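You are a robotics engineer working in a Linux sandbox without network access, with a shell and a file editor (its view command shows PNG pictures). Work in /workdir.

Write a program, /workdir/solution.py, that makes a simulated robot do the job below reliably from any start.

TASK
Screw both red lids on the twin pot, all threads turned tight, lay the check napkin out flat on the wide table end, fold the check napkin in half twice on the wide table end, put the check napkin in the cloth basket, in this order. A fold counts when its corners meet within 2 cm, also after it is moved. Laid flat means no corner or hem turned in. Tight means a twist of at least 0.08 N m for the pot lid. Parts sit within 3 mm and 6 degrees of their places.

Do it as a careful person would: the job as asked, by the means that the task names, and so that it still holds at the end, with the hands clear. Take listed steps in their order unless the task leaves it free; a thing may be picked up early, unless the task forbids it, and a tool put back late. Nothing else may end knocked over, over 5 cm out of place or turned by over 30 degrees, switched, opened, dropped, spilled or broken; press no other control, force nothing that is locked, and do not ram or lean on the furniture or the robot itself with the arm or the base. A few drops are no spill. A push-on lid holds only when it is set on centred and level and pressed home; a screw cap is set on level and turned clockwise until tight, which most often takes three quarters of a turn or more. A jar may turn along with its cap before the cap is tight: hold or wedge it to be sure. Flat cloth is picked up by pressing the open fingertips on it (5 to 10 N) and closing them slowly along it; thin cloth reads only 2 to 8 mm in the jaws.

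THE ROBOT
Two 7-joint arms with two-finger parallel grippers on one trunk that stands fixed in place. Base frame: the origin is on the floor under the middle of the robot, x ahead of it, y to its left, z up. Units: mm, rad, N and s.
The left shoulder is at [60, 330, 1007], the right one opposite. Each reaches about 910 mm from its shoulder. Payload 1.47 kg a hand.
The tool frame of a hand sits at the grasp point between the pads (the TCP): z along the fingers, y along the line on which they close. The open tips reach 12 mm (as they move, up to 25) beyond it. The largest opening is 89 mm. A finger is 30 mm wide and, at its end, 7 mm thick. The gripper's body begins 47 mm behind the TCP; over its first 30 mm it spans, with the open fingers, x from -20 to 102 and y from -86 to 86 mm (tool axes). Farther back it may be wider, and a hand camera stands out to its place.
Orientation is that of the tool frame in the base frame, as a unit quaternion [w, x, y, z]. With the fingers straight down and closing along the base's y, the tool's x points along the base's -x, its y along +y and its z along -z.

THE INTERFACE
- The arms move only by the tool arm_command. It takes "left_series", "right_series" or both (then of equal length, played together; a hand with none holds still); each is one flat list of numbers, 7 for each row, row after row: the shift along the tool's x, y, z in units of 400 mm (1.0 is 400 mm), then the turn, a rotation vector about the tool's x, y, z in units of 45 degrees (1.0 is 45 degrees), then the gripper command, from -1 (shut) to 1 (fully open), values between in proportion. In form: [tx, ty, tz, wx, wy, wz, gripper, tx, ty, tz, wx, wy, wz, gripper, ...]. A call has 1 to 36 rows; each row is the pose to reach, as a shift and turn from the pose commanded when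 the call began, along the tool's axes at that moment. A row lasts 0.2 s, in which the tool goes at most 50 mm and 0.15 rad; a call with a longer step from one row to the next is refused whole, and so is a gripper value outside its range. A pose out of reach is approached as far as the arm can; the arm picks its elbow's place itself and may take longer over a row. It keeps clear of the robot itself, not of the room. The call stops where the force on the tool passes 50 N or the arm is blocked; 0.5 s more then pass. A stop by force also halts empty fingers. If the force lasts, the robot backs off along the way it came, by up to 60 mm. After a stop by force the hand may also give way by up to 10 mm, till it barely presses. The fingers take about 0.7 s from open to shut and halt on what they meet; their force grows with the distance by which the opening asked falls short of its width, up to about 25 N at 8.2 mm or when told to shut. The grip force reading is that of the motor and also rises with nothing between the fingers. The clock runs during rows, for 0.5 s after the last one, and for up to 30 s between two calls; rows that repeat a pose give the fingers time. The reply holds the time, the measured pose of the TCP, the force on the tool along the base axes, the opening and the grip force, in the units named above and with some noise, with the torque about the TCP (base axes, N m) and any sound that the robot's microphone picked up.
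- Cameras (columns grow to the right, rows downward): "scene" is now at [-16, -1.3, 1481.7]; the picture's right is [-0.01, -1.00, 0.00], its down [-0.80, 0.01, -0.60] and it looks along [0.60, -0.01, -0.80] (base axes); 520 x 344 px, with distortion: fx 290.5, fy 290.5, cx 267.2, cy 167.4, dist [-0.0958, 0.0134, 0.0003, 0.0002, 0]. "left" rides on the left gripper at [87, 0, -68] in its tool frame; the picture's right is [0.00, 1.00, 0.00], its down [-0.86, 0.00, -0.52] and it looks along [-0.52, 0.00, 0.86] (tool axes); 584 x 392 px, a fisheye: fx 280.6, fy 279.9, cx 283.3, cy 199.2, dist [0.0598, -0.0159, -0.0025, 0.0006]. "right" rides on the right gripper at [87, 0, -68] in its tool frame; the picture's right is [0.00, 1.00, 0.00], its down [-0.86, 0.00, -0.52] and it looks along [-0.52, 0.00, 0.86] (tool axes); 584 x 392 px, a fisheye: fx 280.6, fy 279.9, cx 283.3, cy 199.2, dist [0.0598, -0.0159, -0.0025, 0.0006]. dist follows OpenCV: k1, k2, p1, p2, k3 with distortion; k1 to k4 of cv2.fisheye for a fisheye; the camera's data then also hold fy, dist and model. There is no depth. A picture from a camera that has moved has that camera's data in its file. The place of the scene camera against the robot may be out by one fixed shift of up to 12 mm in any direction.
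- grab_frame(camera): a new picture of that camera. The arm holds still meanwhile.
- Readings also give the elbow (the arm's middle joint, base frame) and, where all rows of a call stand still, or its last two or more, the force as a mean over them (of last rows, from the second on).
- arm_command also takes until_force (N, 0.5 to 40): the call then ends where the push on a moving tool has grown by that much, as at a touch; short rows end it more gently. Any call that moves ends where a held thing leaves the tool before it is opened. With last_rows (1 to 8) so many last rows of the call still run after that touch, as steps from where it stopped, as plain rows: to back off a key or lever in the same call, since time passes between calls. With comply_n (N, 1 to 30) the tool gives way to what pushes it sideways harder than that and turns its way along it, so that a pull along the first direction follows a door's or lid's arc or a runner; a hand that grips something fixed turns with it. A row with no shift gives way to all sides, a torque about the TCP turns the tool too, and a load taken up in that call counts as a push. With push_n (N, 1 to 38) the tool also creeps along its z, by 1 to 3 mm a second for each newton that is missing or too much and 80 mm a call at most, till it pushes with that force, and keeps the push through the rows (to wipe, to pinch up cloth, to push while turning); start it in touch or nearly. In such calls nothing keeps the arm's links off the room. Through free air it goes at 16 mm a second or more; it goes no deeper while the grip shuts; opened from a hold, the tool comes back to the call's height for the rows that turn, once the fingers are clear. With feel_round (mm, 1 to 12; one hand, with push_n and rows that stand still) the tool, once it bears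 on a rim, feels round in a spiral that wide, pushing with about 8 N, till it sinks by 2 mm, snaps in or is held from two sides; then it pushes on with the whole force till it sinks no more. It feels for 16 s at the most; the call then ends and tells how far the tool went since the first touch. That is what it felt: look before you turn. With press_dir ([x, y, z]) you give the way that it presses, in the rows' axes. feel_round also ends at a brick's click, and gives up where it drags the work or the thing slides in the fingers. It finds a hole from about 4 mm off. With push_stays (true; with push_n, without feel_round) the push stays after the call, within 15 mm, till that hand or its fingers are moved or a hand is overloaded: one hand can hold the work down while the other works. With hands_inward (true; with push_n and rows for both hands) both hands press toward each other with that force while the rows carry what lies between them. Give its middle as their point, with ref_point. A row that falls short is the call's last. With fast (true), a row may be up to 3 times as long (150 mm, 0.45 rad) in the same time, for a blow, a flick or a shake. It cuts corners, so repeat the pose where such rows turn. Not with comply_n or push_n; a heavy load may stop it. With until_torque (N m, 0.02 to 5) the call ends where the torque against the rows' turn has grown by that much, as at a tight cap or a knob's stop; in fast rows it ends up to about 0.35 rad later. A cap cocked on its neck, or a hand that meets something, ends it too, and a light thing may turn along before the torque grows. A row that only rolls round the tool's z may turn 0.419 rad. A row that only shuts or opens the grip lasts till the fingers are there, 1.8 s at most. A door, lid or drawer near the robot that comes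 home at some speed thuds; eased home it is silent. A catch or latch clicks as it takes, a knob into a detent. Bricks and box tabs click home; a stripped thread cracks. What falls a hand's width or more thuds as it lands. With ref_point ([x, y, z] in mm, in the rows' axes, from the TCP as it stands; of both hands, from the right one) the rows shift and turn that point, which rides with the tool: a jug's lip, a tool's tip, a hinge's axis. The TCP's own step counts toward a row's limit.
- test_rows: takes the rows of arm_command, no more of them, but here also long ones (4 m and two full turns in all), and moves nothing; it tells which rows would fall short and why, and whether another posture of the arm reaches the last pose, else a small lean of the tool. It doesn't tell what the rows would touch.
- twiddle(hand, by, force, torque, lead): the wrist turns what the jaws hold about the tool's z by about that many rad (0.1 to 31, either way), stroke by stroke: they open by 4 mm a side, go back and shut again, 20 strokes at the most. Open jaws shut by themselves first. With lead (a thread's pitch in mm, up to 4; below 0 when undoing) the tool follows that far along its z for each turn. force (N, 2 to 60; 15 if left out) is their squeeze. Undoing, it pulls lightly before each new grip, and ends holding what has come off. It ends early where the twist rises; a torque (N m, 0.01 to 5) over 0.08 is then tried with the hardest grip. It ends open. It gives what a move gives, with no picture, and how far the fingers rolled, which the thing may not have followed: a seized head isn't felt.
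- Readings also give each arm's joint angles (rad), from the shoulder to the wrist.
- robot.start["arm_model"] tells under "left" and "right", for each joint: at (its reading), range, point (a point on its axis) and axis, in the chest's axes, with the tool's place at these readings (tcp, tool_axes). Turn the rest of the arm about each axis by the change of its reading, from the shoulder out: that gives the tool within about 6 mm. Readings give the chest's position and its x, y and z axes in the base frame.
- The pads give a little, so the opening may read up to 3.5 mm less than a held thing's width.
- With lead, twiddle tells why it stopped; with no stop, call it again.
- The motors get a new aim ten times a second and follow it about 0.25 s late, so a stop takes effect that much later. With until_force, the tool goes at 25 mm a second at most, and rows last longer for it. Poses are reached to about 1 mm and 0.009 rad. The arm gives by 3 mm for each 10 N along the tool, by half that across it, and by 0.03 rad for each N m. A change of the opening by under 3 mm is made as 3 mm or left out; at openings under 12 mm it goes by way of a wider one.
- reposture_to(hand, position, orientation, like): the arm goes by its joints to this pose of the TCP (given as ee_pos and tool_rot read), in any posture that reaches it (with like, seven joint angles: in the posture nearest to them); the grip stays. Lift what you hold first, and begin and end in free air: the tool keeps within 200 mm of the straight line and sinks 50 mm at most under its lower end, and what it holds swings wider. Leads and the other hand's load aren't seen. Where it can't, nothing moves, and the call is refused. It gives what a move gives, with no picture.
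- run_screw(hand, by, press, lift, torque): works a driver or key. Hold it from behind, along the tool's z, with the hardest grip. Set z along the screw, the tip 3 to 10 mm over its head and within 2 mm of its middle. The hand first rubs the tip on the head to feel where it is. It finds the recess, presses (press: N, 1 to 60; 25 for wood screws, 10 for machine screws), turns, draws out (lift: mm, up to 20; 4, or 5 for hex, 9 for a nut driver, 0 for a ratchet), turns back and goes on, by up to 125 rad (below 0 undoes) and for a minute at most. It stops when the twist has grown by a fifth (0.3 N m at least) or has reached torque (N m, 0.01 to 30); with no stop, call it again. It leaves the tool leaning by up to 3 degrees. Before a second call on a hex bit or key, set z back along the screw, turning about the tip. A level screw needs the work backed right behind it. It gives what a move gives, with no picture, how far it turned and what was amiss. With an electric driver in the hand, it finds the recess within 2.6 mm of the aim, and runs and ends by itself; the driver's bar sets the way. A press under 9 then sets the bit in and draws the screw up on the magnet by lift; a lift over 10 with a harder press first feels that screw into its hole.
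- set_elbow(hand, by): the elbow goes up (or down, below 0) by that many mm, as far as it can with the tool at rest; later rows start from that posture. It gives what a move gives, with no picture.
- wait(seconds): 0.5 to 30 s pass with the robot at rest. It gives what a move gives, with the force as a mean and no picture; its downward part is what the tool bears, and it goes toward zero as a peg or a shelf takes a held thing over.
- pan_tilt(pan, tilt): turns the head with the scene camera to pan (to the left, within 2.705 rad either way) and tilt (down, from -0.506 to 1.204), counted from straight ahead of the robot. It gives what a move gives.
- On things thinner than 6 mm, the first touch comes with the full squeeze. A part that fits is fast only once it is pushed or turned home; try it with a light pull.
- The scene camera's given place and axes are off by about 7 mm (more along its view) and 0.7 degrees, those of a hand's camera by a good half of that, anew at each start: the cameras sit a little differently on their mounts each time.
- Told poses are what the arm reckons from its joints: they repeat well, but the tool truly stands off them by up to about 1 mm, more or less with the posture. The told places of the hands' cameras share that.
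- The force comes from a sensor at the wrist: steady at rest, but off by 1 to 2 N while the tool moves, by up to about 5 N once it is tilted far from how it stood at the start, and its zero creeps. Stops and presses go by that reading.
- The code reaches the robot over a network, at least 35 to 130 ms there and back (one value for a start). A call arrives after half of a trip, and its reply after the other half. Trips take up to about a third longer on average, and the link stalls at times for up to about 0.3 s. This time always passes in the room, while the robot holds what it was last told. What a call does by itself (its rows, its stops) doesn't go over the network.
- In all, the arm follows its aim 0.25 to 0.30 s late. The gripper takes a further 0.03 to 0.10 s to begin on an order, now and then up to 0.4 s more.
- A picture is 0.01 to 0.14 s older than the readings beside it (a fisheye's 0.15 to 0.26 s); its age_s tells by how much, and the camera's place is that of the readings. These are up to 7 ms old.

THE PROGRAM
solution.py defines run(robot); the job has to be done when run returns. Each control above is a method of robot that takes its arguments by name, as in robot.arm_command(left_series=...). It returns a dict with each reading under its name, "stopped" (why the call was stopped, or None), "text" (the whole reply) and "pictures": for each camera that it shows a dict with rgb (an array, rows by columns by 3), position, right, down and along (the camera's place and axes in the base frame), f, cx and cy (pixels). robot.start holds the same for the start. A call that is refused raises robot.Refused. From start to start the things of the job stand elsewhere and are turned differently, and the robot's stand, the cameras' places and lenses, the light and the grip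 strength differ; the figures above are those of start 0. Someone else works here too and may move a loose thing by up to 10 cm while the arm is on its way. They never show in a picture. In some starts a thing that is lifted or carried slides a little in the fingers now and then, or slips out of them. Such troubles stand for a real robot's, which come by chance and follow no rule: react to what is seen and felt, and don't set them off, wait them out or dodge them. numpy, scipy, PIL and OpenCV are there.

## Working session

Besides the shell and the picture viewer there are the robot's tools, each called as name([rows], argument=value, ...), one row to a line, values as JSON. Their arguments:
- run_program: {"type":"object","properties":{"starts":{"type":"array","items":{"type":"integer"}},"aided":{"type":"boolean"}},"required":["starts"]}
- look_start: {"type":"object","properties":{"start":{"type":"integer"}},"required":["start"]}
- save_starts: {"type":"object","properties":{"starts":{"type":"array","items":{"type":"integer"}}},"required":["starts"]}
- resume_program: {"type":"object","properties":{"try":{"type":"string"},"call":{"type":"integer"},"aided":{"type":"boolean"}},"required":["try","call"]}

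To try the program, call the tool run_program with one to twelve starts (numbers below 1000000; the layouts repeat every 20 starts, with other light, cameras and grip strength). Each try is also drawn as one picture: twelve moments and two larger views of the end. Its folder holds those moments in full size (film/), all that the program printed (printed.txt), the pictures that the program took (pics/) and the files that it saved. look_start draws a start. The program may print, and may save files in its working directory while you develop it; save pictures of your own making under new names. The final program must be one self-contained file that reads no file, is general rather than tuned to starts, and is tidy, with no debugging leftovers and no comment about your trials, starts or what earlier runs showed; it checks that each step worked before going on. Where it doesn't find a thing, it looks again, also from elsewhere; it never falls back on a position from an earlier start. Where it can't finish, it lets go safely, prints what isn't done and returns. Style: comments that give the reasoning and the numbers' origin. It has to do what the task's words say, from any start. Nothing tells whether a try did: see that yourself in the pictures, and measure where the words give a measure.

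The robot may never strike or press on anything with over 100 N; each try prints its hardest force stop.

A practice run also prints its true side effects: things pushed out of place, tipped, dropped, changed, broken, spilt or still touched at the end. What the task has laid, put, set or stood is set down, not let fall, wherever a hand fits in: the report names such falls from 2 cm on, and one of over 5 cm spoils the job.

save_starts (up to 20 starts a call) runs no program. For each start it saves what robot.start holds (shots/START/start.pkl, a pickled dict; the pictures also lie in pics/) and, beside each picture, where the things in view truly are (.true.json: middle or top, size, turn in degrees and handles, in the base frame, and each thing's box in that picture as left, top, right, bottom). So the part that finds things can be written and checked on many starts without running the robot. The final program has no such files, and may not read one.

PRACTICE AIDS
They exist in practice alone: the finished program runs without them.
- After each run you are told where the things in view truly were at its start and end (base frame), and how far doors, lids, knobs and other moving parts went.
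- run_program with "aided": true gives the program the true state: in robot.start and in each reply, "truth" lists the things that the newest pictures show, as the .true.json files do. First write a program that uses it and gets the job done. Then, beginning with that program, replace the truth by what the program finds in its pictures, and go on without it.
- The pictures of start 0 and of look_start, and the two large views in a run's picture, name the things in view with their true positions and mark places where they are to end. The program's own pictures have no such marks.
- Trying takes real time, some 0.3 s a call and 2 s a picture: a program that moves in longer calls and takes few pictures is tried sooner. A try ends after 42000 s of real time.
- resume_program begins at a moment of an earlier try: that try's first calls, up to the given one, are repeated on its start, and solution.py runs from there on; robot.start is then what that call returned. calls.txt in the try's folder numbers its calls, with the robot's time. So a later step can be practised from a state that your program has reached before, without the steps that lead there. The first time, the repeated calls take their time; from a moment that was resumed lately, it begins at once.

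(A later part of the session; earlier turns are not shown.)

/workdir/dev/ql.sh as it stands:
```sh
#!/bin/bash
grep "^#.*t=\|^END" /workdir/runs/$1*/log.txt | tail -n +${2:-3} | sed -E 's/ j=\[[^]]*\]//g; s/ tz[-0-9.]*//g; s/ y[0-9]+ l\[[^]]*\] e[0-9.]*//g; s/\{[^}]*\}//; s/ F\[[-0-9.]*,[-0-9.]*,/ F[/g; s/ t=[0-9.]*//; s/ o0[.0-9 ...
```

```bash
cd /workdir; cat src/60_spread.py
```

```text
# ---------------------------------------------------------------- holding the napkin

AHEAD, LEFTWARD = np.array([1.0, 0.0]), np.array([0.0, 1.0])
ANY_WAY = heading(np.arange(0, 180, 15))
HELD = 0.7          # the jaws read 1.6 or more with cloth between them, and 0 without


def overview(body, layout):
    """The napkin from high over the gap, or from other sides if need be; the layout is renewed too."""
    centre = layout.spot(TABLE_DEPTH / 2)
    for hand, height, lean in (("right", 420, 20), ("left", 440, 20), ("right", 520, 28)):
        with suppress(Setback):
            view = body.look_at(hand, above(layout.spot(120), 0), height, lean=lean, alone=True)
            # A napkin that lies on the tray or in the basket may hide them; they then keep their places.
            with suppress(Setback):
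                layout.survey(view, centre, (260, 560))
            # The floor is as pale as the napkin's white, so the plan begins behind the front edge.
            return Napkin(view, layout.spot(8 + 210), (210, 520))
    raise Setback("the napkin is nowhere in view")


def close_look(body, hand, place, alone=False):
    """The napkin round that place, from straight above so that raised cloth isn't seen displaced."""
    return Napkin(body.look_at(hand, above(place, 0), 260, lean=12, alone=alone), place, 170)


def two_views(body, near, height, lean, floor=0.0):
    """The napkin near that place, seen with the camera turned toward the robot and away from it.

    A hand camera's tilt shifts what it sees by up to 10 mm; in the mean of the two views that cancels."""
    hand = "left" if near[1] > 60 else "right"
    back = np.clip(180 - 170 * SIDE[hand], *(arm_bearing(hand, near) + np.array([15, 345])))
    views = [body.look_at(hand, above(near, 0), height, *how, alone=True) for how in ((180, lean), (back, 0))]
    return [Napkin(view, near, (220, 330), TABLE_Z + floor + 2) for view in views]


def mean_corners(views):
    return np.mean([napkin.corners() for napkin in views], 0)


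def check_held(body, *hands):
    if any(body.opening(hand) < HELD for hand in hands):
        raise Setback("the napkin is not in the fingers")


def touch_down(body, poses):
    """Bring the fingertips down to just over the cloth; from the basket's height on, by feel."""
    def at(pose, height):
        return pose.shifted([0, 0, height - drawn_back(pose.opening)])

    body.move({hand: [leaning(hand, at(pose, 100)), at(pose, BASKET_HEIGHT + 10)] for hand, pose in poses.items()}, rows=2)
    if body.move({hand: [at(pose, 6)] for hand, pose in poses.items()}, step=5, until_force=8):
        raise Setback("a finger landed on something")


def pinch(body, poses, force=6):
    """Press the open fingertips on the cloth and close them slowly along it."""
    touch_down(body, poses)
    level = {hand: replace(pose, tip=np.array([*pose.tip[:2], body.pose(hand).tip[2]])) for hand, pose in poses.items()}
    # At 5 mm a row the cloth has time to rise as one arch; faster, it crumples.
    opening = next(iter(poses.values())).opening
    steps = [opening] * 4 + list(np.linspace(opening, 0, int(opening / 5) + 1))
    body.move({hand: [replace(pose, opening=step) for step in steps] for hand, pose in level.items()}, push_n=force)
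    # Friction may hold the jaws ajar till they are off the table.
    body.move({hand: [body.pose(hand).shifted([0, 0, 8])] for hand in poses}, rows=3)
    check_held(body, *poses)


def carried(body, hand, place, height, yaw=None):
    """The hand with its fingertips there, upright or leaning ahead as far as reach demands."""
    pose = replace(body.pose(hand), tip=above(place, height), lean=(0.0, 0.0))
    return leaning(hand, pose if yaw is None else replace(pose, yaw=yaw), AHEAD)


def carry_both(body, layout, span, stations, yaws=None, aside=0.0, **how):
    """Take both hands, span apart, through stations of (distance behind the front edge, height)."""
    body.move({hand: [carried(body, hand, layout.spot(behind, aside + side * span / 2), height, (yaws or {}).get(hand))
                      for behind, height in stations] for hand, side in SIDE.items()}, **how)
    check_held(body, *SIDE)


def hand_span(body):
    return distance(body.pose("left").tip, body.pose("right").tip)


def let_go(body, *hands, away=(0.0, 0.0)):
    """Open just enough to free the pleat, and rise off it."""
    body.grip(hands, PINCH + 14)
    body.move({hand: [leaning(hand, body.pose(hand).shifted([*away, 60]))] for hand in hands}, step=25)


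def part_hands(body, *hands):
    """Hands that stand close move sideways first, or their cameras would meet as they turn."""
    if hands and hand_span(body) < 260:
        body.move({hand: [leaning(hand, body.pose(hand).shifted([0, 260 / len(hands) * SIDE[hand], 50]))] for hand in hands})


def put_down(body, layout):
    """Lay what is held on the middle of the table, and clear the hands away."""
    holding = [hand for hand in SIDE if body.asked[hand] == 0 and body.opening(hand) >= HELD]
    empty = [hand for hand in SIDE if hand not in holding]
    if empty:
        let_go(body, *empty)
        part_hands(body, *empty)
        body.park(*empty)
    if holding:
        poses = {hand: body.pose(hand) for hand in holding}
        middle = np.mean([pose.tip for pose in poses.values()], 0)
        narrow = min(1.0, (layout.gap - 160) / hand_span(body))
        # Hands that stand close keep the lean that holds their wrists apart.
        close = hand_span(body) < 130
        body.move({hand: [leaning(hand, Pose(above(layout.spot(170) + narrow * (pose.tip - middle)[:2], height),
                                             pose.yaw, np.multiply(close, pose.lean)), AHEAD)
                          for height in (max(middle[2] - TABLE_Z, 70), 20)] for hand, pose in poses.items()}, step=25)
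        let_go(body, *holding)
        part_hands(body, *holding)


def recover(body, layout, setback):
    """Say what went wrong and free the hands; a stop on the way leaves them less far to go."""
    print("napkin:", setback)
    for _ in range(3):
        with suppress(Setback):
            return put_down(body, layout)


# ---------------------------------------------------------------- spreading the napkin

NEAR_HEM = 25.0     # where the spread napkin begins, behind the table's front edge
OVERHANG = 8.0      # the hem then hangs 50 mm over the edge; at 90 its weight would draw the napkin off
# Joint angles that hold a hand level with the elbow up. Left to itself it may swing 300 mm out to the side.
LEVEL_POSTURE = (0.5, 0.1, -0.5, 2.7, 2.0, 1.6, -2.8)


def hang(body, layout, behind, height, yaws=None):
    """Hang the napkin taut between the hands; returns how far apart they then are."""
    poses = {hand: body.pose(hand) for hand in SIDE}
    # Unless told otherwise the hands turn as the line between them does, so that the cloth isn't twisted.
    turn = 90 - bearing(poses["left"].tip - poses["right"].tip)
    yaws = {hand: np.clip(pose.yaw + turn, 70, 290) for hand, pose in poses.items()} | (yaws or {})
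    carry_both(body, layout, hand_span(body) - 10, [(150, max(height, 220)), (behind, height)], yaws, step=35)
    carry_both(body, layout, DIAGONAL, [(behind, height)], step=5, until_force=1.5)
    return hand_span(body)


def pinch_tip(body, layout, hand, near, choose, closings, yaw=None):
    """Pinch the tip that choose picks from a close look near that place.

    With one fingertip on more layers than the other a pinch fails; it is then tried another way."""
    for attempt in range(3):
        napkin = close_look(body, hand, near)
        near = choose(napkin)
        pose = napkin.pinch_near(layout, hand, near, closings, yaw, margin=2 + 4 * attempt)
        with suppress(Setback):
            return pinch(body, {hand: pose})
        let_go(body, hand)
        closings = heading(pose.yaw + np.arange(-45, 46, 15))
    raise Setback("the pinch takes no cloth")


def catch_lowest(body, layout, holder):
    """Hang the napkin from one hand, over the table, and shut the other on its lowest corner."""
    free = OTHER[holder]
    place, toward = np.array([max(layout.front + 100, 620), 0.0]), heading(-65 * SIDE[free])

    def level(tip, back, aside=0):
        return Pose(tip + [*aside * across(toward) - back * toward, 0], 180 + bearing(toward), 95 * toward, OPEN)

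    held, height = body.pose(holder), 700
    body.move({holder: [leaning(holder, held.shifted([0, 0, 60])),
                        leaning(holder, Pose(above(place, height), np.clip(held.yaw, 120, 240)))],
               free: body.way_to(free, parked(free))}, step=35)
    body.reposture(free, level(above(place, 225), 150, -110 * SIDE[free]), LEVEL_POSTURE)
    for attempt in range(4):
        views = []
        for aside in (-110, 110):
            body.go(free, level(above(place, 225), 150, aside * SIDE[free]), rest=3)
            views.append(body.look(free))
        corner, miss = lowest_corner(views, place, toward)
        check_held(body, holder)
        if corner is None:
            height -= 100
        elif miss < 20 + 6 * attempt and distance(corner[:2], place) < 130:
            body.go(free, level(corner + [0, 0, 6], 110), step=35)
            body.go(free, level(corner + [0, 0, 6], -25), step=20)
            body.grip([free], 0, rows=5)
            if body.opening(free) >= HELD:
                return
            body.go(free, level(corner, 150), step=25)
        # Turned, the napkin shows its corners from another side.
        body.go(holder, leaning(holder, Pose(above(place, max(height, 500)), (180, 110, 250, 180)[attempt])))
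    raise Setback("the hanging napkin's corner can't be caught")


def swap_to_flap(body, layout):
    """Lay the stretched diagonal down, and move one hand on to the corner of the upper half.

    The halves hang together. Drawn over the front edge, their corners come last and lie out flat."""
    span = min(hand_span(body) - 40, layout.gap - 45)
    carry_both(body, layout, span, [(-15, 290), (-15, 170), (215, 60), (275, BASKET_HEIGHT + 7)], aside=10, step=25, rest=2)
    flaps = Napkin(View(body.picture("scene")), layout.spot(150), (190, 290))
    grips = {hand: body.pose(hand).tip[:2] for hand in SIDE}
    middle = np.mean(list(grips.values()), 0)

    def flap_corner(napkin, hand):
        """On that hand's side, the point with the longest way round from grip to grip."""
        points = napkin.outline[SIDE[hand] * (napkin.outline[:, 1] - middle[1]) > 15]
        if not len(points):
            raise Setback("the halves don't lie out")
        return points[sum(np.linalg.norm(points - grip, axis=1) for grip in grips.values()).argmax()]

    corners = {hand: flap_corner(flaps, hand) for hand in SIDE}
    hems = {hand: unit(grips[OTHER[hand]] - corner) for hand, corner in corners.items()}
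    hand = upper_half(flaps, np.mean(list(corners.values()), 0) + 85 * AHEAD)
    let_go(body, hand)
    pinch_tip(body, layout, hand, corners[hand], lambda napkin: flap_corner(napkin, hand),
              heading(bearing(hems[hand]) + np.array([90, 80, 100, 70, 110])), bearing(hems[hand]))
    return hand


def upper_half(flaps, overlap):
    """Where the halves overlap, the checks run along the upper one's long hem, 30 degrees off the fold."""
    return max(SIDE, key=lambda hand: flaps.stripes(overlap, heading(-62 * SIDE[hand])))


def hangs_open(body):
    """Whether the head sees the whole napkin hang between the hands, with nothing slung over the hem."""
    axes = wall_axes(AHEAD)
    centre = axes @ (np.mean([body.pose(hand).tip for hand in SIDE], 0) - [0, 0, SHORT / 2])
    return Napkin(View(body.picture("scene")).turned(axes), centre, (190, 260), centre[2]).area > 0.75 * LONG * SHORT


def take_long_hem(body, layout, tip):
    """From a pinch near that place, end with the napkin hanging open by a long hem.

    What hangs lowest is always a corner, and from a corner it is the opposite one."""
    holder = "left" if tip[1] > layout.spot(0)[1] else "right"
    body.park(OTHER[holder])
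    pinch_tip(body, layout, holder, tip, lambda napkin: min(napkin.tips(), key=lambda place: distance(place, tip)), ANY_WAY)
    for _ in range(4):
        catch_lowest(body, layout, holder)
        holder = OTHER[holder]
        # A caught corner leaves the jaws on the camera's side, which so must face the other hand.
        # Each grip lies 15 to 35 mm in from its corner.
        if hang(body, layout, 150, 400, {hand: 180 - 90 * side for hand, side in SIDE.items()}) > DIAGONAL - 60:
            holder = swap_to_flap(body, layout)
            span = hang(body, layout, 260, SHORT + 20, {OTHER[holder]: 180 + 90 * SIDE[holder]})
            if LONG - 90 < span < LONG + 10 and hangs_open(body):
                return
        body.grip([OTHER[holder]], OPEN)
    raise Setback("found no long hem")


def take_near_hem(body, layout, napkin):
    """Pinch the two near corners of a napkin that is spread already."""
    ends = dict(zip(("left", "right"), napkin.corners()))
    along = unit(ends["left"] - ends["right"])
    square = heading(bearing(across(along)) + np.array([0, -10, 10]))
    pinch(body, {hand: napkin.pinch_near(layout, hand, end, square, 180 + 90 * SIDE[hand]) for hand, end in ends.items()})
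    hang(body, layout, 260, SHORT + 20)


def lay_back(body, layout):
    """Draw the hanging napkin toward the robot, till the pinched hem can hang over the front edge."""
    span = hand_span(body) - 6
    carry_both(body, layout, span, [(315, SHORT + 5)], step=35, rest=2)
    carry_both(body, layout, span, [(255, 228), (195, 195), (40, 60), (-OVERHANG, 20)], step=22)
    let_go(body, *SIDE, away=(-10, 0))


def draw_out(body, layout, napkin):
    """Press near the far corners and slide them to their places; the near hem trails over the edge."""
    far = dict(zip(("right", "left"), napkin.corners()[2:]))
    along = unit(far["left"] - far["right"])
    half = min(distance(*far.values()) + 24, LONG + 8) / 2
    ends = {hand: pinch_pose(layout, hand, layout.spot(NEAR_HEM + SHORT - 24, side * (half - 60)), LEFTWARD, yaw=180)
            for hand, side in SIDE.items()}
    starts = {hand: replace(end, tip=np.array([*far[hand] - 60 * SIDE[hand] * along + 24 * across(along), end.tip[2]]))
              for hand, end in ends.items()}
    touch_down(body, starts)
    slide(body, {hand: (ends[hand].tip - starts[hand].tip)[:2] for hand in SIDE})


def slide(body, shifts):
    """Press the fingertips on the cloth under them and slide it over the table, which has less friction."""
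    body.move({hand: [body.pose(hand), body.pose(hand).shifted([*shift, 0])] for hand, shift in shifts.items()},
              rows=5, step=8, push_n=5.5)
    body.move({hand: [leaning(hand, body.pose(hand).shifted([0, 0, 50]))] for hand in shifts}, step=25)


def is_flat(napkin):
    """A hem turned in is a strip of 20 mm or more, and so is the gap at a corner turned in."""
    misfit = np.abs(side_lengths(napkin.corners()) - [LONG, SHORT, LONG, SHORT])
    return napkin.area > 0.96 * LONG * SHORT and misfit.max() < 15 and napkin.corner_gaps().max() < 15


def spread(body, layout):
    """Work from any heap to a napkin that lies open, and return its middle."""
    step, draws = None, 0
    for _ in range(20):
        try:
            napkin = overview(body, layout)
            corners = napkin.corners()
            if draws and corners[2:, 0].min() < layout.front + NEAR_HEM + SHORT - 14:
                draws -= 1
                draw_out(body, layout, napkin)
                continue
            if is_flat(napkin) and corners[:, 0].min() > layout.front + 10:
                return napkin.middle
            draws = 0
            if step is take_long_hem and napkin.area > 0.85 * LONG * SHORT:
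                step = take_near_hem
                take_near_hem(body, layout, napkin)
            else:
                step = take_long_hem
                # Of a napkin that lies folded, the far right corner is a loose one.
                take_long_hem(body, layout, corners[2] if napkin.corner_gaps().max() < 15 else napkin.tips()[0])
            lay_back(body, layout)
            draws = 2
        except Setback as setback:
            recover(body, layout, setback)
            draws = 0
    raise Setback("the napkin doesn't come to lie flat")


def skew(corners):
    """By how much the diagonal from the near left corner is the longer one."""
    return distance(corners[0], corners[2]) - distance(corners[1], corners[3])


def corner_press(layout, hand, corner, inward):
    """The shut hand with the lowest part of its fingertips on that corner, or as near as leaves room to slide."""
    for by, (closing, yaw) in product((7, 12, 17, 22), ((AHEAD, 180 + 90 * SIDE[hand]), (LEFTWARD, 180))):
        with suppress(Setback):
            place = corner + [7, by] * inward
            lean = pinch_pose(layout, hand, place, closing, 0, yaw).lean
            tilt = np.hypot(*lean)
            pose = pinch_pose(layout, hand, place + 12 * lean / max(tilt, 10), closing, 0, yaw)
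            if (tilt == 0 or closing is LEFTWARD) and layout.has_room(pose.shifted([0, -6 * inward[1], 0])):
                return pose
    raise Setback("no room to press a corner")


def iron(body, layout, corners, tucked, ends, stretch):
    """Press two opposite corners flat, and then slide each that far outward.

    A tip that stands up is brushed outward. One that is tucked down props up a little tent,
    which is pressed inward so that the tip stays where it is."""
    paths, shifts = {}, {}
    for hand, index in ends.items():
        inward = np.sign(corners.mean(0) - corners[index])
        press = corner_press(layout, hand, corners[index], inward)
        first, second = ((-3, 12), (6, 3)) if tucked[index] else ((12, 6), (-1, 4))
        paths[hand] = [press.shifted([*by * inward, height]) for by, height in (first, second)]
        shifts[hand] = stretch * unit(corners[index] - corners.mean(0)) - 6 * tucked[index] * inward
    touch_down(body, {hand: path[0].shifted([0, 0, -6]) for hand, path in paths.items()})
    body.move({hand: path[1:] for hand, path in paths.items()}, rows=4)
    slide(body, shifts)


def smooth(body, layout, middle):
    """Make the open napkin square and its corners flat, and return the corners.

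    The weave keeps some skew from hanging by a diagonal, and the tips keep their creases:
    a curled one would turn in as the hem lands in a fold."""
    diagonals = [{"left": 0, "right": 2}, {"left": 3, "right": 1}]
    for attempt in range(4):
        views = two_views(body, middle, 410, 0)
        corners = mean_corners(views)
        # Each corner is judged in the view from across the napkin, where only a tent looks blunt:
        # 25 to 28 wide over a tip that is tucked in, 16 to 21 over one that only points down.
        widths = np.array([views[index // 2].bluntness(corner) for index, corner in enumerate(corners)])
        longer, shorter = diagonals if skew(corners) > 0 else diagonals[::-1]
        if attempt and abs(skew(corners)) < 5 + 2 * attempt and widths.max() < 23:
            return corners
        if attempt < 3:
            if not attempt or widths[list(longer.values())].max() >= 23:
                iron(body, layout, corners, widths > 16, longer, 0)
            # As one diagonal grows, the other shrinks by as much.
            iron(body, layout, corners, widths > 16, shorter, 1 + abs(skew(corners)) / 4)
    raise Setback("a corner doesn't come to lie flat")
```

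```bash
cd /workdir; grep -h -A1 "^MEAS" runs/056_*/log.txt runs/06[01]_*/log.txt runs/059_*/log.txt 2>/dev/null | grep -v '^--' | cut -c1-230 | head -80
```

```text
MEAS [[404, 247], [394, -165], [667, -171], [679, 243]] [412.0, 272.8999938964844, 414.3999938964844, 274.3999938964844] strip 271.7 packet 448.3
TRUE [[402, 249, 723], [392, -161, 728], [667, -172, 721], [674, 244, 721]] [410.2, 497.5, 272.1, 275.3, 493.6, 416.1] top 728.0 1.0
MEAS [[415, 248], [401, -164], [538, -171], [555, 248]] [412.6000061035156, 137.3000030517578, 419.70001220703125, 139.89999389648438] strip 7.6 packet 417.4
TRUE [[550, 247, 721], [537, -166, 721], [537, -169, 725], [547, 247, 722]] [413.2, 416.2, 3.2, 5.0, 413.1, 416.1] top 728.0 0.51
MEAS [[417, 226], [408, 16], [549, 10], [555, 223]] [210.39999389648438, 142.0, 212.89999389648438, 138.6999969482422] strip 7.4 packet 6.2
TRUE [[551, 18, 725], [544, 13, 723], [545, 12, 726], [548, 20, 724]] [8.8, 8.5, 3.7, 3.3, 8.1, 8.8] top 737.0 0.26
MEAS [[482, 489], [472, 275], [618, 268], [627, 485]] [214.39999389648438, 145.89999389648438, 217.39999389648438, 144.5] strip 15.1 packet 16.5
TRUE [[618, 276, 729], [612, 276, 729], [611, 273, 734], [614, 276, 728]] [6.0, 9.1, 4.1, 5.9, 2.2, 7.3] top 739.0 0.26
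MEAS [[403, 244], [399, -172], [672, -173], [679, 240]] [415.8999938964844, 273.20001220703125, 413.1000061035156, 276.20001220703125] strip 275.3 packet 446.0
TRUE [[405, 243, 724], [398, -168, 725], [672, -174, 721], [678, 241, 721]] [411.1, 495.2, 273.0, 274.1, 495.7, 415.0] top 726.0 1.0
MEAS [[411, 244], [407, -171], [543, -173], [552, 248]] [414.3999938964844, 136.89999389648438, 420.70001220703125, 140.6999969482422] strip 7.6 packet 419.4
TRUE [[545, 245, 721], [542, -168, 721], [542, -170, 724], [544, 236, 722]] [413.0, 415.0, 9.1, 3.6, 404.0, 406.0] top 734.0 0.52
MEAS [[411, 224], [408, 15], [549, 13], [548, 227]] [209.10000610351562, 140.1999969482422, 213.89999389648438, 136.60000610351562] strip 5.9 packet 6.4
TRUE [[539, 13, 723], [547, 18, 724], [547, 18, 728], [547, 29, 726]] [9.5, 10.7, 18.1, 4.0, 11.2, 11.2] top 735.0 0.26
MEAS [[483, 491], [474, 273], [621, 271], [627, 486]] [217.60000610351562, 146.8000030517578, 215.10000610351562, 144.0] strip 16.7 packet 14.2
TRUE [[612, 277, 730], [618, 278, 731], [616, 277, 733], [612, 277, 729]] [6.2, 5.0, 1.0, 3.0, 6.4, 5.7] top 734.0 0.26
MEAS [[547, 97], [547, -319], [816, -316], [819, 100]] [415.5, 269.0, 415.8999938964844, 272.20001220703125] strip 267.3 packet 448.7
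TRUE [[549, 93, 721], [544, -318, 726], [818, -316, 723], [817, 88, 721]] [411.1, 489.5, 268.0, 274.0, 489.3, 404.0] top 733.0 0.98
MEAS [[558, 100], [558, -318], [695, -319], [694, 101]] [418.79998779296875, 136.5, 419.0, 136.60000610351562] strip 3.8 packet 416.0
TRUE [[692, 94, 721], [694, -319, 721], [695, -316, 726], [690, 89, 722]] [413.0, 410.0, 5.5, 5.9, 408.0, 405.1] top 735.0 0.51
MEAS [[356, 283], [349, -129], [623, -134], [629, 278]] [412.29998779296875, 274.3999938964844, 411.70001220703125, 273.1000061035156] strip 271.8 packet 444.2
TRUE [[351, 284, 724], [346, -124, 725], [621, -136, 721], [624, 280, 721]] [408.0, 499.3, 273.0, 275.3, 490.4, 416.0] top 728.0 0.99
MEAS [[363, 285], [356, -130], [495, -130], [501, 289]] [414.29998779296875, 138.8000030517578, 419.0, 138.10000610351562] strip 4.7 packet 416.0
TRUE [[493, 287, 721], [493, -126, 721], [492, -132, 723], [494, 282, 721]] [413.0, 419.0, 5.1, 6.4, 408.0, 414.0] top 730.0 0.51
MEAS [[356, 253], [349, 46], [488, 33], [495, 251]] [207.60000610351562, 140.39999389648438, 218.3000030517578, 139.60000610351562] strip 11.4 packet 14.9
TRUE [[475, 32, 724], [487, 44, 726], [486, 41, 729], [485, 55, 729]] [17.1, 15.1, 25.6, 4.4, 11.6, 14.0] top 737.0 0.26
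MEAS [[426, 544], [388, 330], [536, 304], [566, 519]] [216.89999389648438, 150.3000030517578, 217.5, 141.8000030517578] strip 23.7 packet 21.0
TRUE [[523, 308, 729], [534, 316, 728], [532, 314, 731], [524, 312, 728]] [13.6, 11.0, 4.2, 4.1, 10.8, 8.8] top 741.0 0.26
MEAS [[357, 278], [357, -138], [634, -138], [627, 280]] [416.20001220703125, 276.6000061035156, 418.20001220703125, 270.70001220703125] strip 276.2 packet 457.2
TRUE [[357, -135, 722], [362, 273, 739], [629, 274, 729], [624, -136, 733]] [408.4, 491.2, 267.2, 267.2, 485.8, 410.0] top 739.0 0.98
MEAS [[357, 273], [362, -138], [500, -140], [493, 288]] [411.20001220703125, 138.10000610351562, 428.3999938964844, 137.5] strip 17.2 packet 434.8
TRUE [[493, -135, 721], [467, 272, 720], [487, 271, 750], [490, -137, 732]] [407.8, 407.1, 11.6, 36.1, 409.8, 408.4] top 750.0 0.49
MEAS [[398, 290], [408, -117], [681, -114], [669, 304]] [406.79998779296875, 272.3999938964844, 417.3999938964844, 271.6000061035156] strip 268.0 packet 453.4
TRUE [[670, 303, 723], [678, -112, 721], [406, -116, 721], [398, 284, 729]] [415.1, 495.2, 272.7, 272.0, 485.1, 400.2] top 732.0 0.97
MEAS [[403, 290], [437, -110], [574, -111], [541, 311]] [401.3999938964844, 137.3000030517578, 423.3999938964844, 139.6999969482422] strip 22.1 packet 424.8
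TRUE [[537, 306, 726], [560, -107, 722], [561, -112, 721], [534, 301, 721]] [413.7, 418.7, 7.7, 5.2, 408.8, 413.9] top 729.0 0.5
MEAS [[407, 310], [393, -110], [668, -117], [680, 299]] [419.6000061035156, 275.70001220703125, 416.70001220703125, 273.1000061035156] strip 274.4 packet 454.0
TRUE [[409, 304, 721], [395, -107, 730], [668, -116, 721], [680, 297, 721]] [411.3, 493.4, 271.1, 273.3, 494.5, 413.2] top 730.0 1.0
MEAS [[415, 313], [403, -106], [542, -115], [554, 306]] [419.1000061035156, 139.5, 421.5, 139.0] strip 3.2 packet 421.1
TRUE [[550, 303, 721], [537, -111, 721], [538, -110, 724], [551, 303, 721]] [414.2, 413.2, 1.0, 3.3, 414.2, 413.2] top 729.0 0.51
MEAS [[425, 297], [411, 86], [553, 75], [566, 290]] [211.5, 142.8000030517578, 215.39999389648438, 140.5] strip 9.4 packet 10.7
TRUE [[548, 83, 724], [542, 76, 722], [551, 81, 726], [549, 85, 723]] [9.4, 4.1, 2.4, 11.0, 11.4, 5.4] top 737.0 0.26
MEAS [[432, 567], [438, 349], [585, 353], [579, 571]] [217.6999969482422, 146.1999969482422, 218.39999389648438, 146.89999389648438] strip 16.7 packet 18.3
TRUE [[579, 360, 729], [576, 357, 728], [578, 359, 738], [579, 360, 728]] [4.4, 9.1, 1.0, 10.4, 4.2, 10.1] top 738.0 0.26
MEAS [[455, 147], [446, -270], [718, -272], [730, 144]] [418.0, 271.70001220703125, 416.5, 275.1000061035156] strip 273.3 packet 451.4
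TRUE [[719, -273, 721], [727, 139, 732], [454, 144, 724], [445, -268, 721]] [412.2, 494.1, 274.0, 273.2, 495.3, 412.1] top 732.0 1.0
MEAS [[465, 151], [455, -266], [589, -272], [605, 152]] [417.29998779296875, 134.39999389648438, 424.1000061035156, 139.60000610351562] strip 7.2 packet 426.2
TRUE [[590, -268, 726], [598, 145, 733], [597, 144, 721], [585, -269, 726]] [413.1, 412.1, 5.1, 12.1, 414.3, 413.2] top 733.0 0.5
MEAS [[455, 145], [450, -272], [722, -272], [730, 146]] [417.29998779296875, 272.3999938964844, 417.5, 274.79998779296875] strip 272.6 packet 453.5
TRUE [[725, -272, 721], [728, 142, 730], [454, 142, 721], [448, -270, 723]] [414.1, 494.8, 277.0, 274.1, 498.2, 412.0] top 730.0 1.0
MEAS [[464, 144], [456, -269], [593, -273], [603, 149]] [413.3999938964844, 137.0, 422.0, 139.3000030517578] strip 8.7 packet 422.0
TRUE [[592, -271, 724], [598, 142, 730], [595, 142, 721], [590, -272, 724]] [413.1, 413.0, 2.2, 9.5, 414.1, 414.0] top 730.0 0.52
MEAS [[493, 235], [493, -175], [768, -174], [763, 239]] [410.5, 274.70001220703125, 413.29998779296875, 270.1000061035156] strip 272.5 packet 447.3
TRUE [[491, 236, 721], [492, -173, 727], [766, -177, 721], [755, 229, 721]] [409.0, 496.2, 264.1, 274.1, 480.4, 406.1] top 728.0 1.0
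MEAS [[508, 233], [514, -179], [650, -178], [648, 242]] [412.1000061035156, 135.89999389648438, 420.29998779296875, 140.0] strip 8.6 packet 418.5
TRUE [[643, 238, 721], [648, -176, 721], [647, -179, 722], [640, 229, 722]] [414.0, 417.0, 9.5, 3.3, 405.1, 408.1] top 730.0 0.51
MEAS [[504, 205], [504, 11], [660, 11], [640, 235]] [194.1999969482422, 155.60000610351562, 225.60000610351562, 139.3000030517578] strip 46.4 packet 37.7
TRUE [[655, 15, 721], [638, 21, 723], [640, 21, 724], [647, 38, 722]] [18.1, 16.4, 24.4, 2.2, 19.3, 18.5] top 743.0 0.26
MEAS [[494, 228], [502, -185], [774, -178], [769, 236]] [412.5, 272.29998779296875, 414.20001220703125, 275.0] strip 272.9 packet 447.4
TRUE [[497, 227, 721], [502, -183, 724], [773, -180, 721], [761, 223, 721]] [410.0, 491.8, 264.0, 271.0, 481.6, 403.2] top 730.0 1.0
MEAS [[505, 227], [512, -188], [649, -180], [645, 236]] [415.5, 136.39999389648438, 416.5, 140.5] strip 4.1 packet 411.0
TRUE [[636, 233, 721], [647, -182, 721], [645, -182, 722], [632, 220, 722]] [415.1, 415.1, 13.6, 2.2, 402.3, 402.2] top 732.0 0.5
MEAS [[496, 204], [506, 7], [668, 18], [629, 239]] [197.3000030517578, 161.89999389648438, 224.1999969482422, 136.89999389648438] strip 53.9 packet 42.1
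TRUE [[656, 20, 722], [638, 24, 724], [637, 24, 726], [651, 46, 722]] [18.5, 19.8, 26.5, 2.2, 25.6, 26.4] top 742.0 0.27
MEAS [[502, 303], [501, -115], [773, -118], [772, 299]] [417.79998779296875, 271.6000061035156, 416.70001220703125, 269.3999938964844] strip 266.2 packet 451.6
TRUE [[776, 299, 725], [775, -112, 721], [501, -110, 723], [506, 298, 729]] [411.0, 492.9, 270.0, 274.0, 490.4, 408.1] top 729.0 0.99
MEAS [[508, 297], [510, -120], [646, -117], [643, 301]] [417.0, 136.6999969482422, 417.8999938964844, 135.10000610351562] strip 3.7 packet 413.8
TRUE [[643, 300, 727], [645, -112, 722], [643, -114, 721], [631, 287, 720]] [412.0, 414.0, 19.0, 3.0, 399.3, 401.2] top 731.0 0.5
MEAS [[508, 308], [489, 98], [644, 80], [641, 293]] [211.3000030517578, 156.39999389648438, 212.8000030517578, 134.60000610351562] strip 35.8 packet 25.3
TRUE [[644, 104, 721], [624, 93, 727], [626, 93, 722], [609, 97, 723]] [23.6, 21.1, 35.7, 5.4, 16.0, 17.5] top 738.0 0.27
MEAS [[508, 310], [492, -100], [767, -109], [773, 305]] [410.6000061035156, 274.8999938964844, 413.6000061035156, 264.5] strip 272.9 packet 448.0
TRUE [[504, 316, 726], [490, -93, 727], [765, -105, 721], [764, 299, 721]] [409.2, 495.4, 260.6, 275.3, 478.3, 404.0] top 729.0 0.98
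MEAS [[517, 314], [504, -100], [641, -106], [650, 315]] [413.79998779296875, 136.6999969482422, 421.1000061035156, 133.5] strip 8.1 packet 420.2
TRUE [[646, 316, 724], [640, -98, 721], [638, -99, 722], [647, 304, 723]] [414.1, 415.1, 12.1, 2.4, 402.1, 403.1] top 732.0 0.5
MEAS [[517, 284], [502, 81], [651, 82], [652, 291]] [203.8000030517578, 148.60000610351562, 208.8000030517578, 135.5] strip 20.9 packet 14.9
TRUE [[617, 100, 721], [624, 84, 724], [646, 95, 722], [626, 122, 721]] [17.7, 29.4, 23.8, 24.7, 38.2, 33.6] top 744.0 0.25
MEAS [[555, 602], [516, 384], [670, 350], [699, 581]] [221.60000610351562, 157.60000610351562, 232.60000610351562, 145.10000610351562] strip 39.8 packet 50.9
TRUE [[636, 360, 728], [654, 387, 726], [672, 394, 725], [659, 383, 732]] [32.5, 49.6, 32.8, 19.3, 8.8, 18.4] top 746.0 0.28
MEAS [[457, 247], [433, -161], [707, -174], [730, 237]] [408.79998779296875, 274.29998779296875, 411.3999938964844, 273.70001220703125] strip 271.6 packet 443.5
TRUE [[725, 237, 721], [696, -166, 721], [434, -160, 721], [461, 242, 728]] [404.0, 492.2, 264.1, 262.1, 470.9, 403.0] top 729.0 0.99
```

```bash
cd /workdir; cat src/35_survey.py; for r in 066 067 069 070; do echo == $r; dev/ql.sh $r | tail -12 | cut -c1-260; done
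```

```text
# ---------------------------------------------------------------- seeing the table

def pale(plan):
    """Cells of the napkin's or the basket's colours: neither red, green, blue nor black."""
    return plan.seen & (np.abs(plan.redness - 0.07) < 0.3) & (plan.blueness < 0.12) & (plan.rgb[..., 1] > 28)


def cloth_mask(plan):
    """The cells that show the napkin; none if it isn't in view."""
    light = pale(plan)
    inner = plan.shrunk(light, 3)
    # The checks swing the blueness by 0.05 to 0.2 (root mean square), the basket's weave by under 0.02.
    swing = plan.mean(plan.blueness, inner, 2) - plan.mean(plan.blueness, inner, 10)
    yellow = inner & (plan.blueness < -0.45) & (swing < -0.04) & (plan.mean(swing ** 2, inner, 10) > 0.06 ** 2)
    if plan.area(yellow) < 300:
        return np.zeros_like(light)
    # The napkin's white and yellow share one tint, and the basket's is 0.09 redder. The blurred
    # border with the table is redder too, so it is taken back in afterward.
    tint = plan.redness + 0.16 * plan.blueness
    own = light & (plan.mean(tint, light, 1.5) < np.median(tint[yellow]) + 0.045)
    # No part of the napkin is farther than a check and a half from yellow, unlike floor and robot.
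    own = plan.opened(own & plan.grown(yellow, 22), 5)
    return ndimage.binary_fill_holes(best_patch(plan.closed(light & plan.grown(own, 3), 4), yellow))


def footprint(plan, mask, height):
    """The outline on the table of an upright thing that high, from its silhouette in a plan."""
    low = cv2.convexHull(plan.xy[mask].astype(np.float32))[:, 0]
    high = plan.view.onto(np.column_stack([low, np.full(len(low), plan.z)]), plan.z + height)
    _, shared = cv2.intersectConvexConvex(low, high.astype(np.float32))
    return (low if shared is None else shared[:, 0]).astype(float)


def basket_cells(plan):
    return pale(plan) & (plan.blueness < -0.22) & ~plan.grown(cloth_mask(plan), 6)


def tray_cells(plan, within):
    green = plan.opened(within & plan.seen & (plan.redness < -0.3) & (plan.blueness < -0.1), 4)
    return green & best_patch(plan.closed(green, 90))    # the pot, 72 wide, splits the tray in two


def depth_in(outline, place):
    """How far inside an outline a place lies; negative outside."""
    return cv2.pointPolygonTest(np.float32(outline), tuple(map(float, place)), True)


class Layout:
    """What stands where on the table: the tray toward the right hand, the basket toward the left."""

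    def __init__(self):
        self.front = None                  # x of the table's front edge
        self.tray = self.basket = None     # footprints
        self.pot = []                      # the middles of its necks

    def survey(self, view, centre, half):
        plan = Plan(view, centre, half, TABLE_Z, 2.0)
        wood = plan.opened(plan.seen & (plan.redness > 0.6), 12)
        if plan.area(wood) < 200 * 200:
            raise Setback("the table is not in view")
        # The lower third of the columns' first wood: fingers or cloth hide the edge in some of them.
        front = float(np.percentile(plan.xy[wood.argmax(0), 0, 0][wood.any(0)], 35))
        top = plan.inside(plan.xy[wood]) & (np.abs(plan.xy[..., 0] - front - TABLE_DEPTH / 2) < TABLE_DEPTH / 2 + 15)
        green = tray_cells(plan, top)
        tan = best_patch(plan.opened(top & basket_cells(plan), 24))
        if plan.area(green) < 70 * 70 or plan.area(tan) < 100 * 100:
            raise Setback("the tray or the basket is not in view")
        self.front = front
        self.tray, self.basket = footprint(plan, green, TRAY_HEIGHT), footprint(plan, tan, BASKET_HEIGHT)

    @property
    def gap(self):
        return self.basket[:, 1].min() - self.tray[:, 1].max()

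    def spot(self, behind, aside=0.0):
        """The place that far behind the front edge and to the left of the gap's middle."""
        return np.array([self.front + behind, self.tray[:, 1].max() + self.gap / 2 + aside])

    def has_room(self, pose):
        """Whether a hand can come down there: on the table, off the walls of tray and basket, off the pot."""
        def shadow(xs, splay, heights):
            points = [(x, side * (pose.opening / 2 + splay), -z) for x in xs for side in (1, -1) for z in heights]
            return cv2.convexHull(np.float32(pose.tip + pose.rotation.apply(points))[:, :2].copy())[:, 0]

        def off_walls(outline, splay, height):
            fingers = shadow((-20, 20), splay, (0, height))
            return (not cv2.intersectConvexConvex(fingers, np.float32(outline))[0]
                    or all(depth_in(outline, point) > 8 for point in fingers))

        # The fingers' backs splay out as they rise. The knuckles and the camera begin 72 mm up,
        # a little lower than the pot's lids.
        return (shadow((-15, 15), 9, [0])[:, 0].min() > self.front - 4
                and off_walls(self.tray, 15, TRAY_HEIGHT) and off_walls(self.basket, 33, BASKET_HEIGHT)
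                and all(depth_in(shadow((-22, 104), 44, [72]), neck) < -LID_RADIUS - 5 for neck in self.pot))
== 066
#4 L[551,167,45] op60.0 F[0.3] R[552,-94,45] op58.8 F[-0.2] | [[625,245,721],[633,-169,721],[631,-172,722],[627,239,721]] top728
#5 L[654,187,135] op33.6 F[1.0] R[519,-113,135] op33.6 F[0.0] | [[625,245,721],[633,-169,721],[631,-172,722],[627,239,721]] top728
#6 L[654,36,17] op33.6 F[1.1] R[519,36,19] op33.6 F[-0.1] | [[625,245,721],[633,-169,721],[631,-172,722],[627,239,721]] top728
END hem -12.940031961225069 109 crest 7.713422707936419 328
#9 L[640.7,36.8,9.4] op33.6 F[1.2] R[519.4,37.1,9.7] op33.6 F[-0.1] | [[625,245,721],[633,-169,721],[631,-172,722],[627,239,721]] top728
#10 L[644.1,37.0,4.9] op4.4 F[5.1] R[524.0,36.4,5.5] op1.6 F[5.6] | [[629,229,721],[632,-158,721],[632,-159,722],[631,223,721]] top737
#12 L[643.4,37.3,13.4] op2.0 F[1.2] R[522.3,36.2,13.1] op1.6 F[0.0] | [[633,225,721],[633,-158,721],[633,-157,722],[635,218,721]] top745
#14 L[641,-31,212] op2.0 F[0.5] R[520,-32,213] op1.6 F[-0.1] | [[628,-25,733],[619,-33,733],[622,-36,737],[630,-23,743]] top944
#15 L[640.8,213.2,10.2] op2.0 F[8.0] R[518.0,214.7,6.7] op2.0 F[0.5] | [[628,21,721],[623,17,721],[627,20,725],[631,35,724]] top740
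#16 L[639.6,212.6,11.8] op16.0 F[1.0] R[516.9,215.6,6.2] op15.6 F[2.7] | [[628,21,721],[624,17,721],[627,19,724],[632,34,723]] top742
#17 L[639,233,76] op16.0 F[0.7] R[518,232,75] op16.0 F[-0.5] | [[628,21,721],[623,17,721],[627,20,724],[632,34,723]] top737
END [[628.0, 21.0, 721.0], [623.0, 17.0, 721.0], [627.0, 20.0, 724.0], [632.0, 34.0, 723.0]] [6.4, 3.3, 13.7, 5.8, 19.3, 14.9]
== 067
END hem 2.0358059700791724 145 crest -10.978896104485068 37
#5 L[650.6,37.4,9.5] op34.4 F[1.1] R[532.6,36.4,9.8] op34.0 F[0.3] | [[638,246,721],[646,-170,721],[644,-173,722],[641,239,721]] top730
#6 L[652.4,36.2,4.3] op4.0 F[5.3] R[537.3,37.5,5.5] op4.0 F[4.3] | [[644,231,721],[648,-157,721],[648,-156,722],[646,224,721]] top737
#8 L[651.7,36.9,13.7] op4.0 F[0.9] R[536.1,35.8,14.1] op4.0 F[-0.1] | [[644,230,721],[648,-157,721],[648,-156,722],[646,224,721]] top745
#10 L[649,-32,215] op4.0 F[0.4] R[532,-33,217] op4.0 F[-0.2] | [[640,-22,734],[638,-32,734],[643,-35,738],[641,-20,742]] top945
#11 L[648.9,215.9,11.4] op4.0 F[2.3] R[531.9,215.1,10.9] op4.0 F[0.3] | [[642,23,722],[645,21,722],[648,22,729],[645,36,726]] top741
#12 L[648.7,216.3,10.1] op16.0 F[1.1] R[531.7,215.1,10.8] op16.0 F[0.0] | [[642,23,722],[645,21,722],[648,22,729],[646,36,726]] top739
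#13 L[649,233,80] op16.0 F[0.6] R[533,232,81] op16.0 F[-0.3] | [[642,23,722],[645,21,722],[648,22,729],[646,36,726]] top736
END [[642.0, 23.0, 722.0], [645.0, 21.0, 722.0], [648.0, 22.0, 729.0], [646.0, 36.0, 726.0]] [3.6, 9.3, 14.2, 7.7, 15.6, 14.5]
== 069
#3 L[636.7,37.0,9.7] op34.4 F[0.9] R[531.0,36.5,11.3] op34.0 F[0.2] | [[638,246,721],[646,-170,721],[645,-173,722],[641,239,721]] top730
#4 L[639.6,35.8,4.6] op2.0 F[5.6] R[535.5,37.4,5.8] op4.8 F[5.5] | [[647,228,721],[641,-159,721],[647,-155,723],[648,222,721]] top737
#5 L[639.4,36.8,9.6] op2.0 F[0.8] R[535.1,36.5,10.2] op4.0 F[-0.2] | [[647,228,721],[641,-159,721],[648,-154,723],[648,222,721]] top742
#6 L[638,-31,216] op2.0 F[1.1] R[531,-34,217] op4.0 F[-0.3] | [[567,2,721],[588,-27,721],[643,-43,742],[636,-23,745]] top947
#7 L[634.5,216.0,11.1] op2.0 F[0.6] R[530.1,215.4,12.4] op4.0 F[0.3] | [[570,0,721],[573,-3,721],[641,25,721],[638,43,722]] top746
#8 L[635.4,216.1,11.2] op16.0 F[1.0] R[529.4,215.5,12.1] op16.0 F[0.1] | [[570,0,721],[573,-3,721],[642,25,721],[638,43,722]] top746
#9 L[635,233,82] op16.0 F[0.8] R[530,233,83] op16.0 F[0.0] | [[570,0,721],[573,-3,721],[642,25,721],[638,43,722]] top746
END [[570.0, 0.0, 721.0], [573.0, -3.0, 721.0], [642.0, 25.0, 721.0], [638.0, 43.0, 722.0]] [4.2, 76.2, 80.5, 74.5, 79.6, 18.5]
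== 070
#3 L[647.1,37.0,10.6] op34.4 F[0.9] R[533.7,37.3,11.2] op34.0 F[0.1] | [[638,246,721],[646,-170,721],[645,-173,722],[641,239,721]] top730
#4 L[651.6,35.6,5.0] op4.8 F[8.4] R[539.0,36.7,5.8] op2.4 F[8.4] | [[651,227,721],[647,-157,721],[645,-158,722],[653,220,721]] top737
#5 L[649.9,36.9,7.0] op2.0 F[1.3] R[537.5,35.5,7.4] op2.4 F[0.1] | [[650,226,721],[647,-157,721],[646,-158,722],[652,220,721]] top738
#6 L[648,-32,215] op2.0 F[1.0] R[534,-33,217] op2.4 F[0.1] | [[642,-22,737],[641,-37,738],[646,-40,741],[640,-18,742]] top946
#7 L[647.2,214.9,13.4] op2.4 F[7.1] R[531.3,215.0,12.5] op2.4 F[0.9] | [[642,27,722],[645,22,721],[645,22,724],[643,34,722]] top743
#8 L[647.1,214.8,14.1] op16.0 F[1.1] R[529.5,215.7,12.3] op15.6 F[0.0] | [[642,28,722],[645,23,721],[646,22,724],[644,35,722]] top743
#9 L[647,233,80] op16.0 F[0.6] R[530,232,82] op15.6 F[-0.2] | [[642,28,722],[645,23,721],[646,22,724],[644,35,722]] top740
END [[642.0, 28.0, 722.0], [645.0, 23.0, 721.0], [646.0, 22.0, 724.0], [644.0, 35.0, 722.0]] [5.9, 7.5, 7.3, 3.3, 12.1, 13.3]
```

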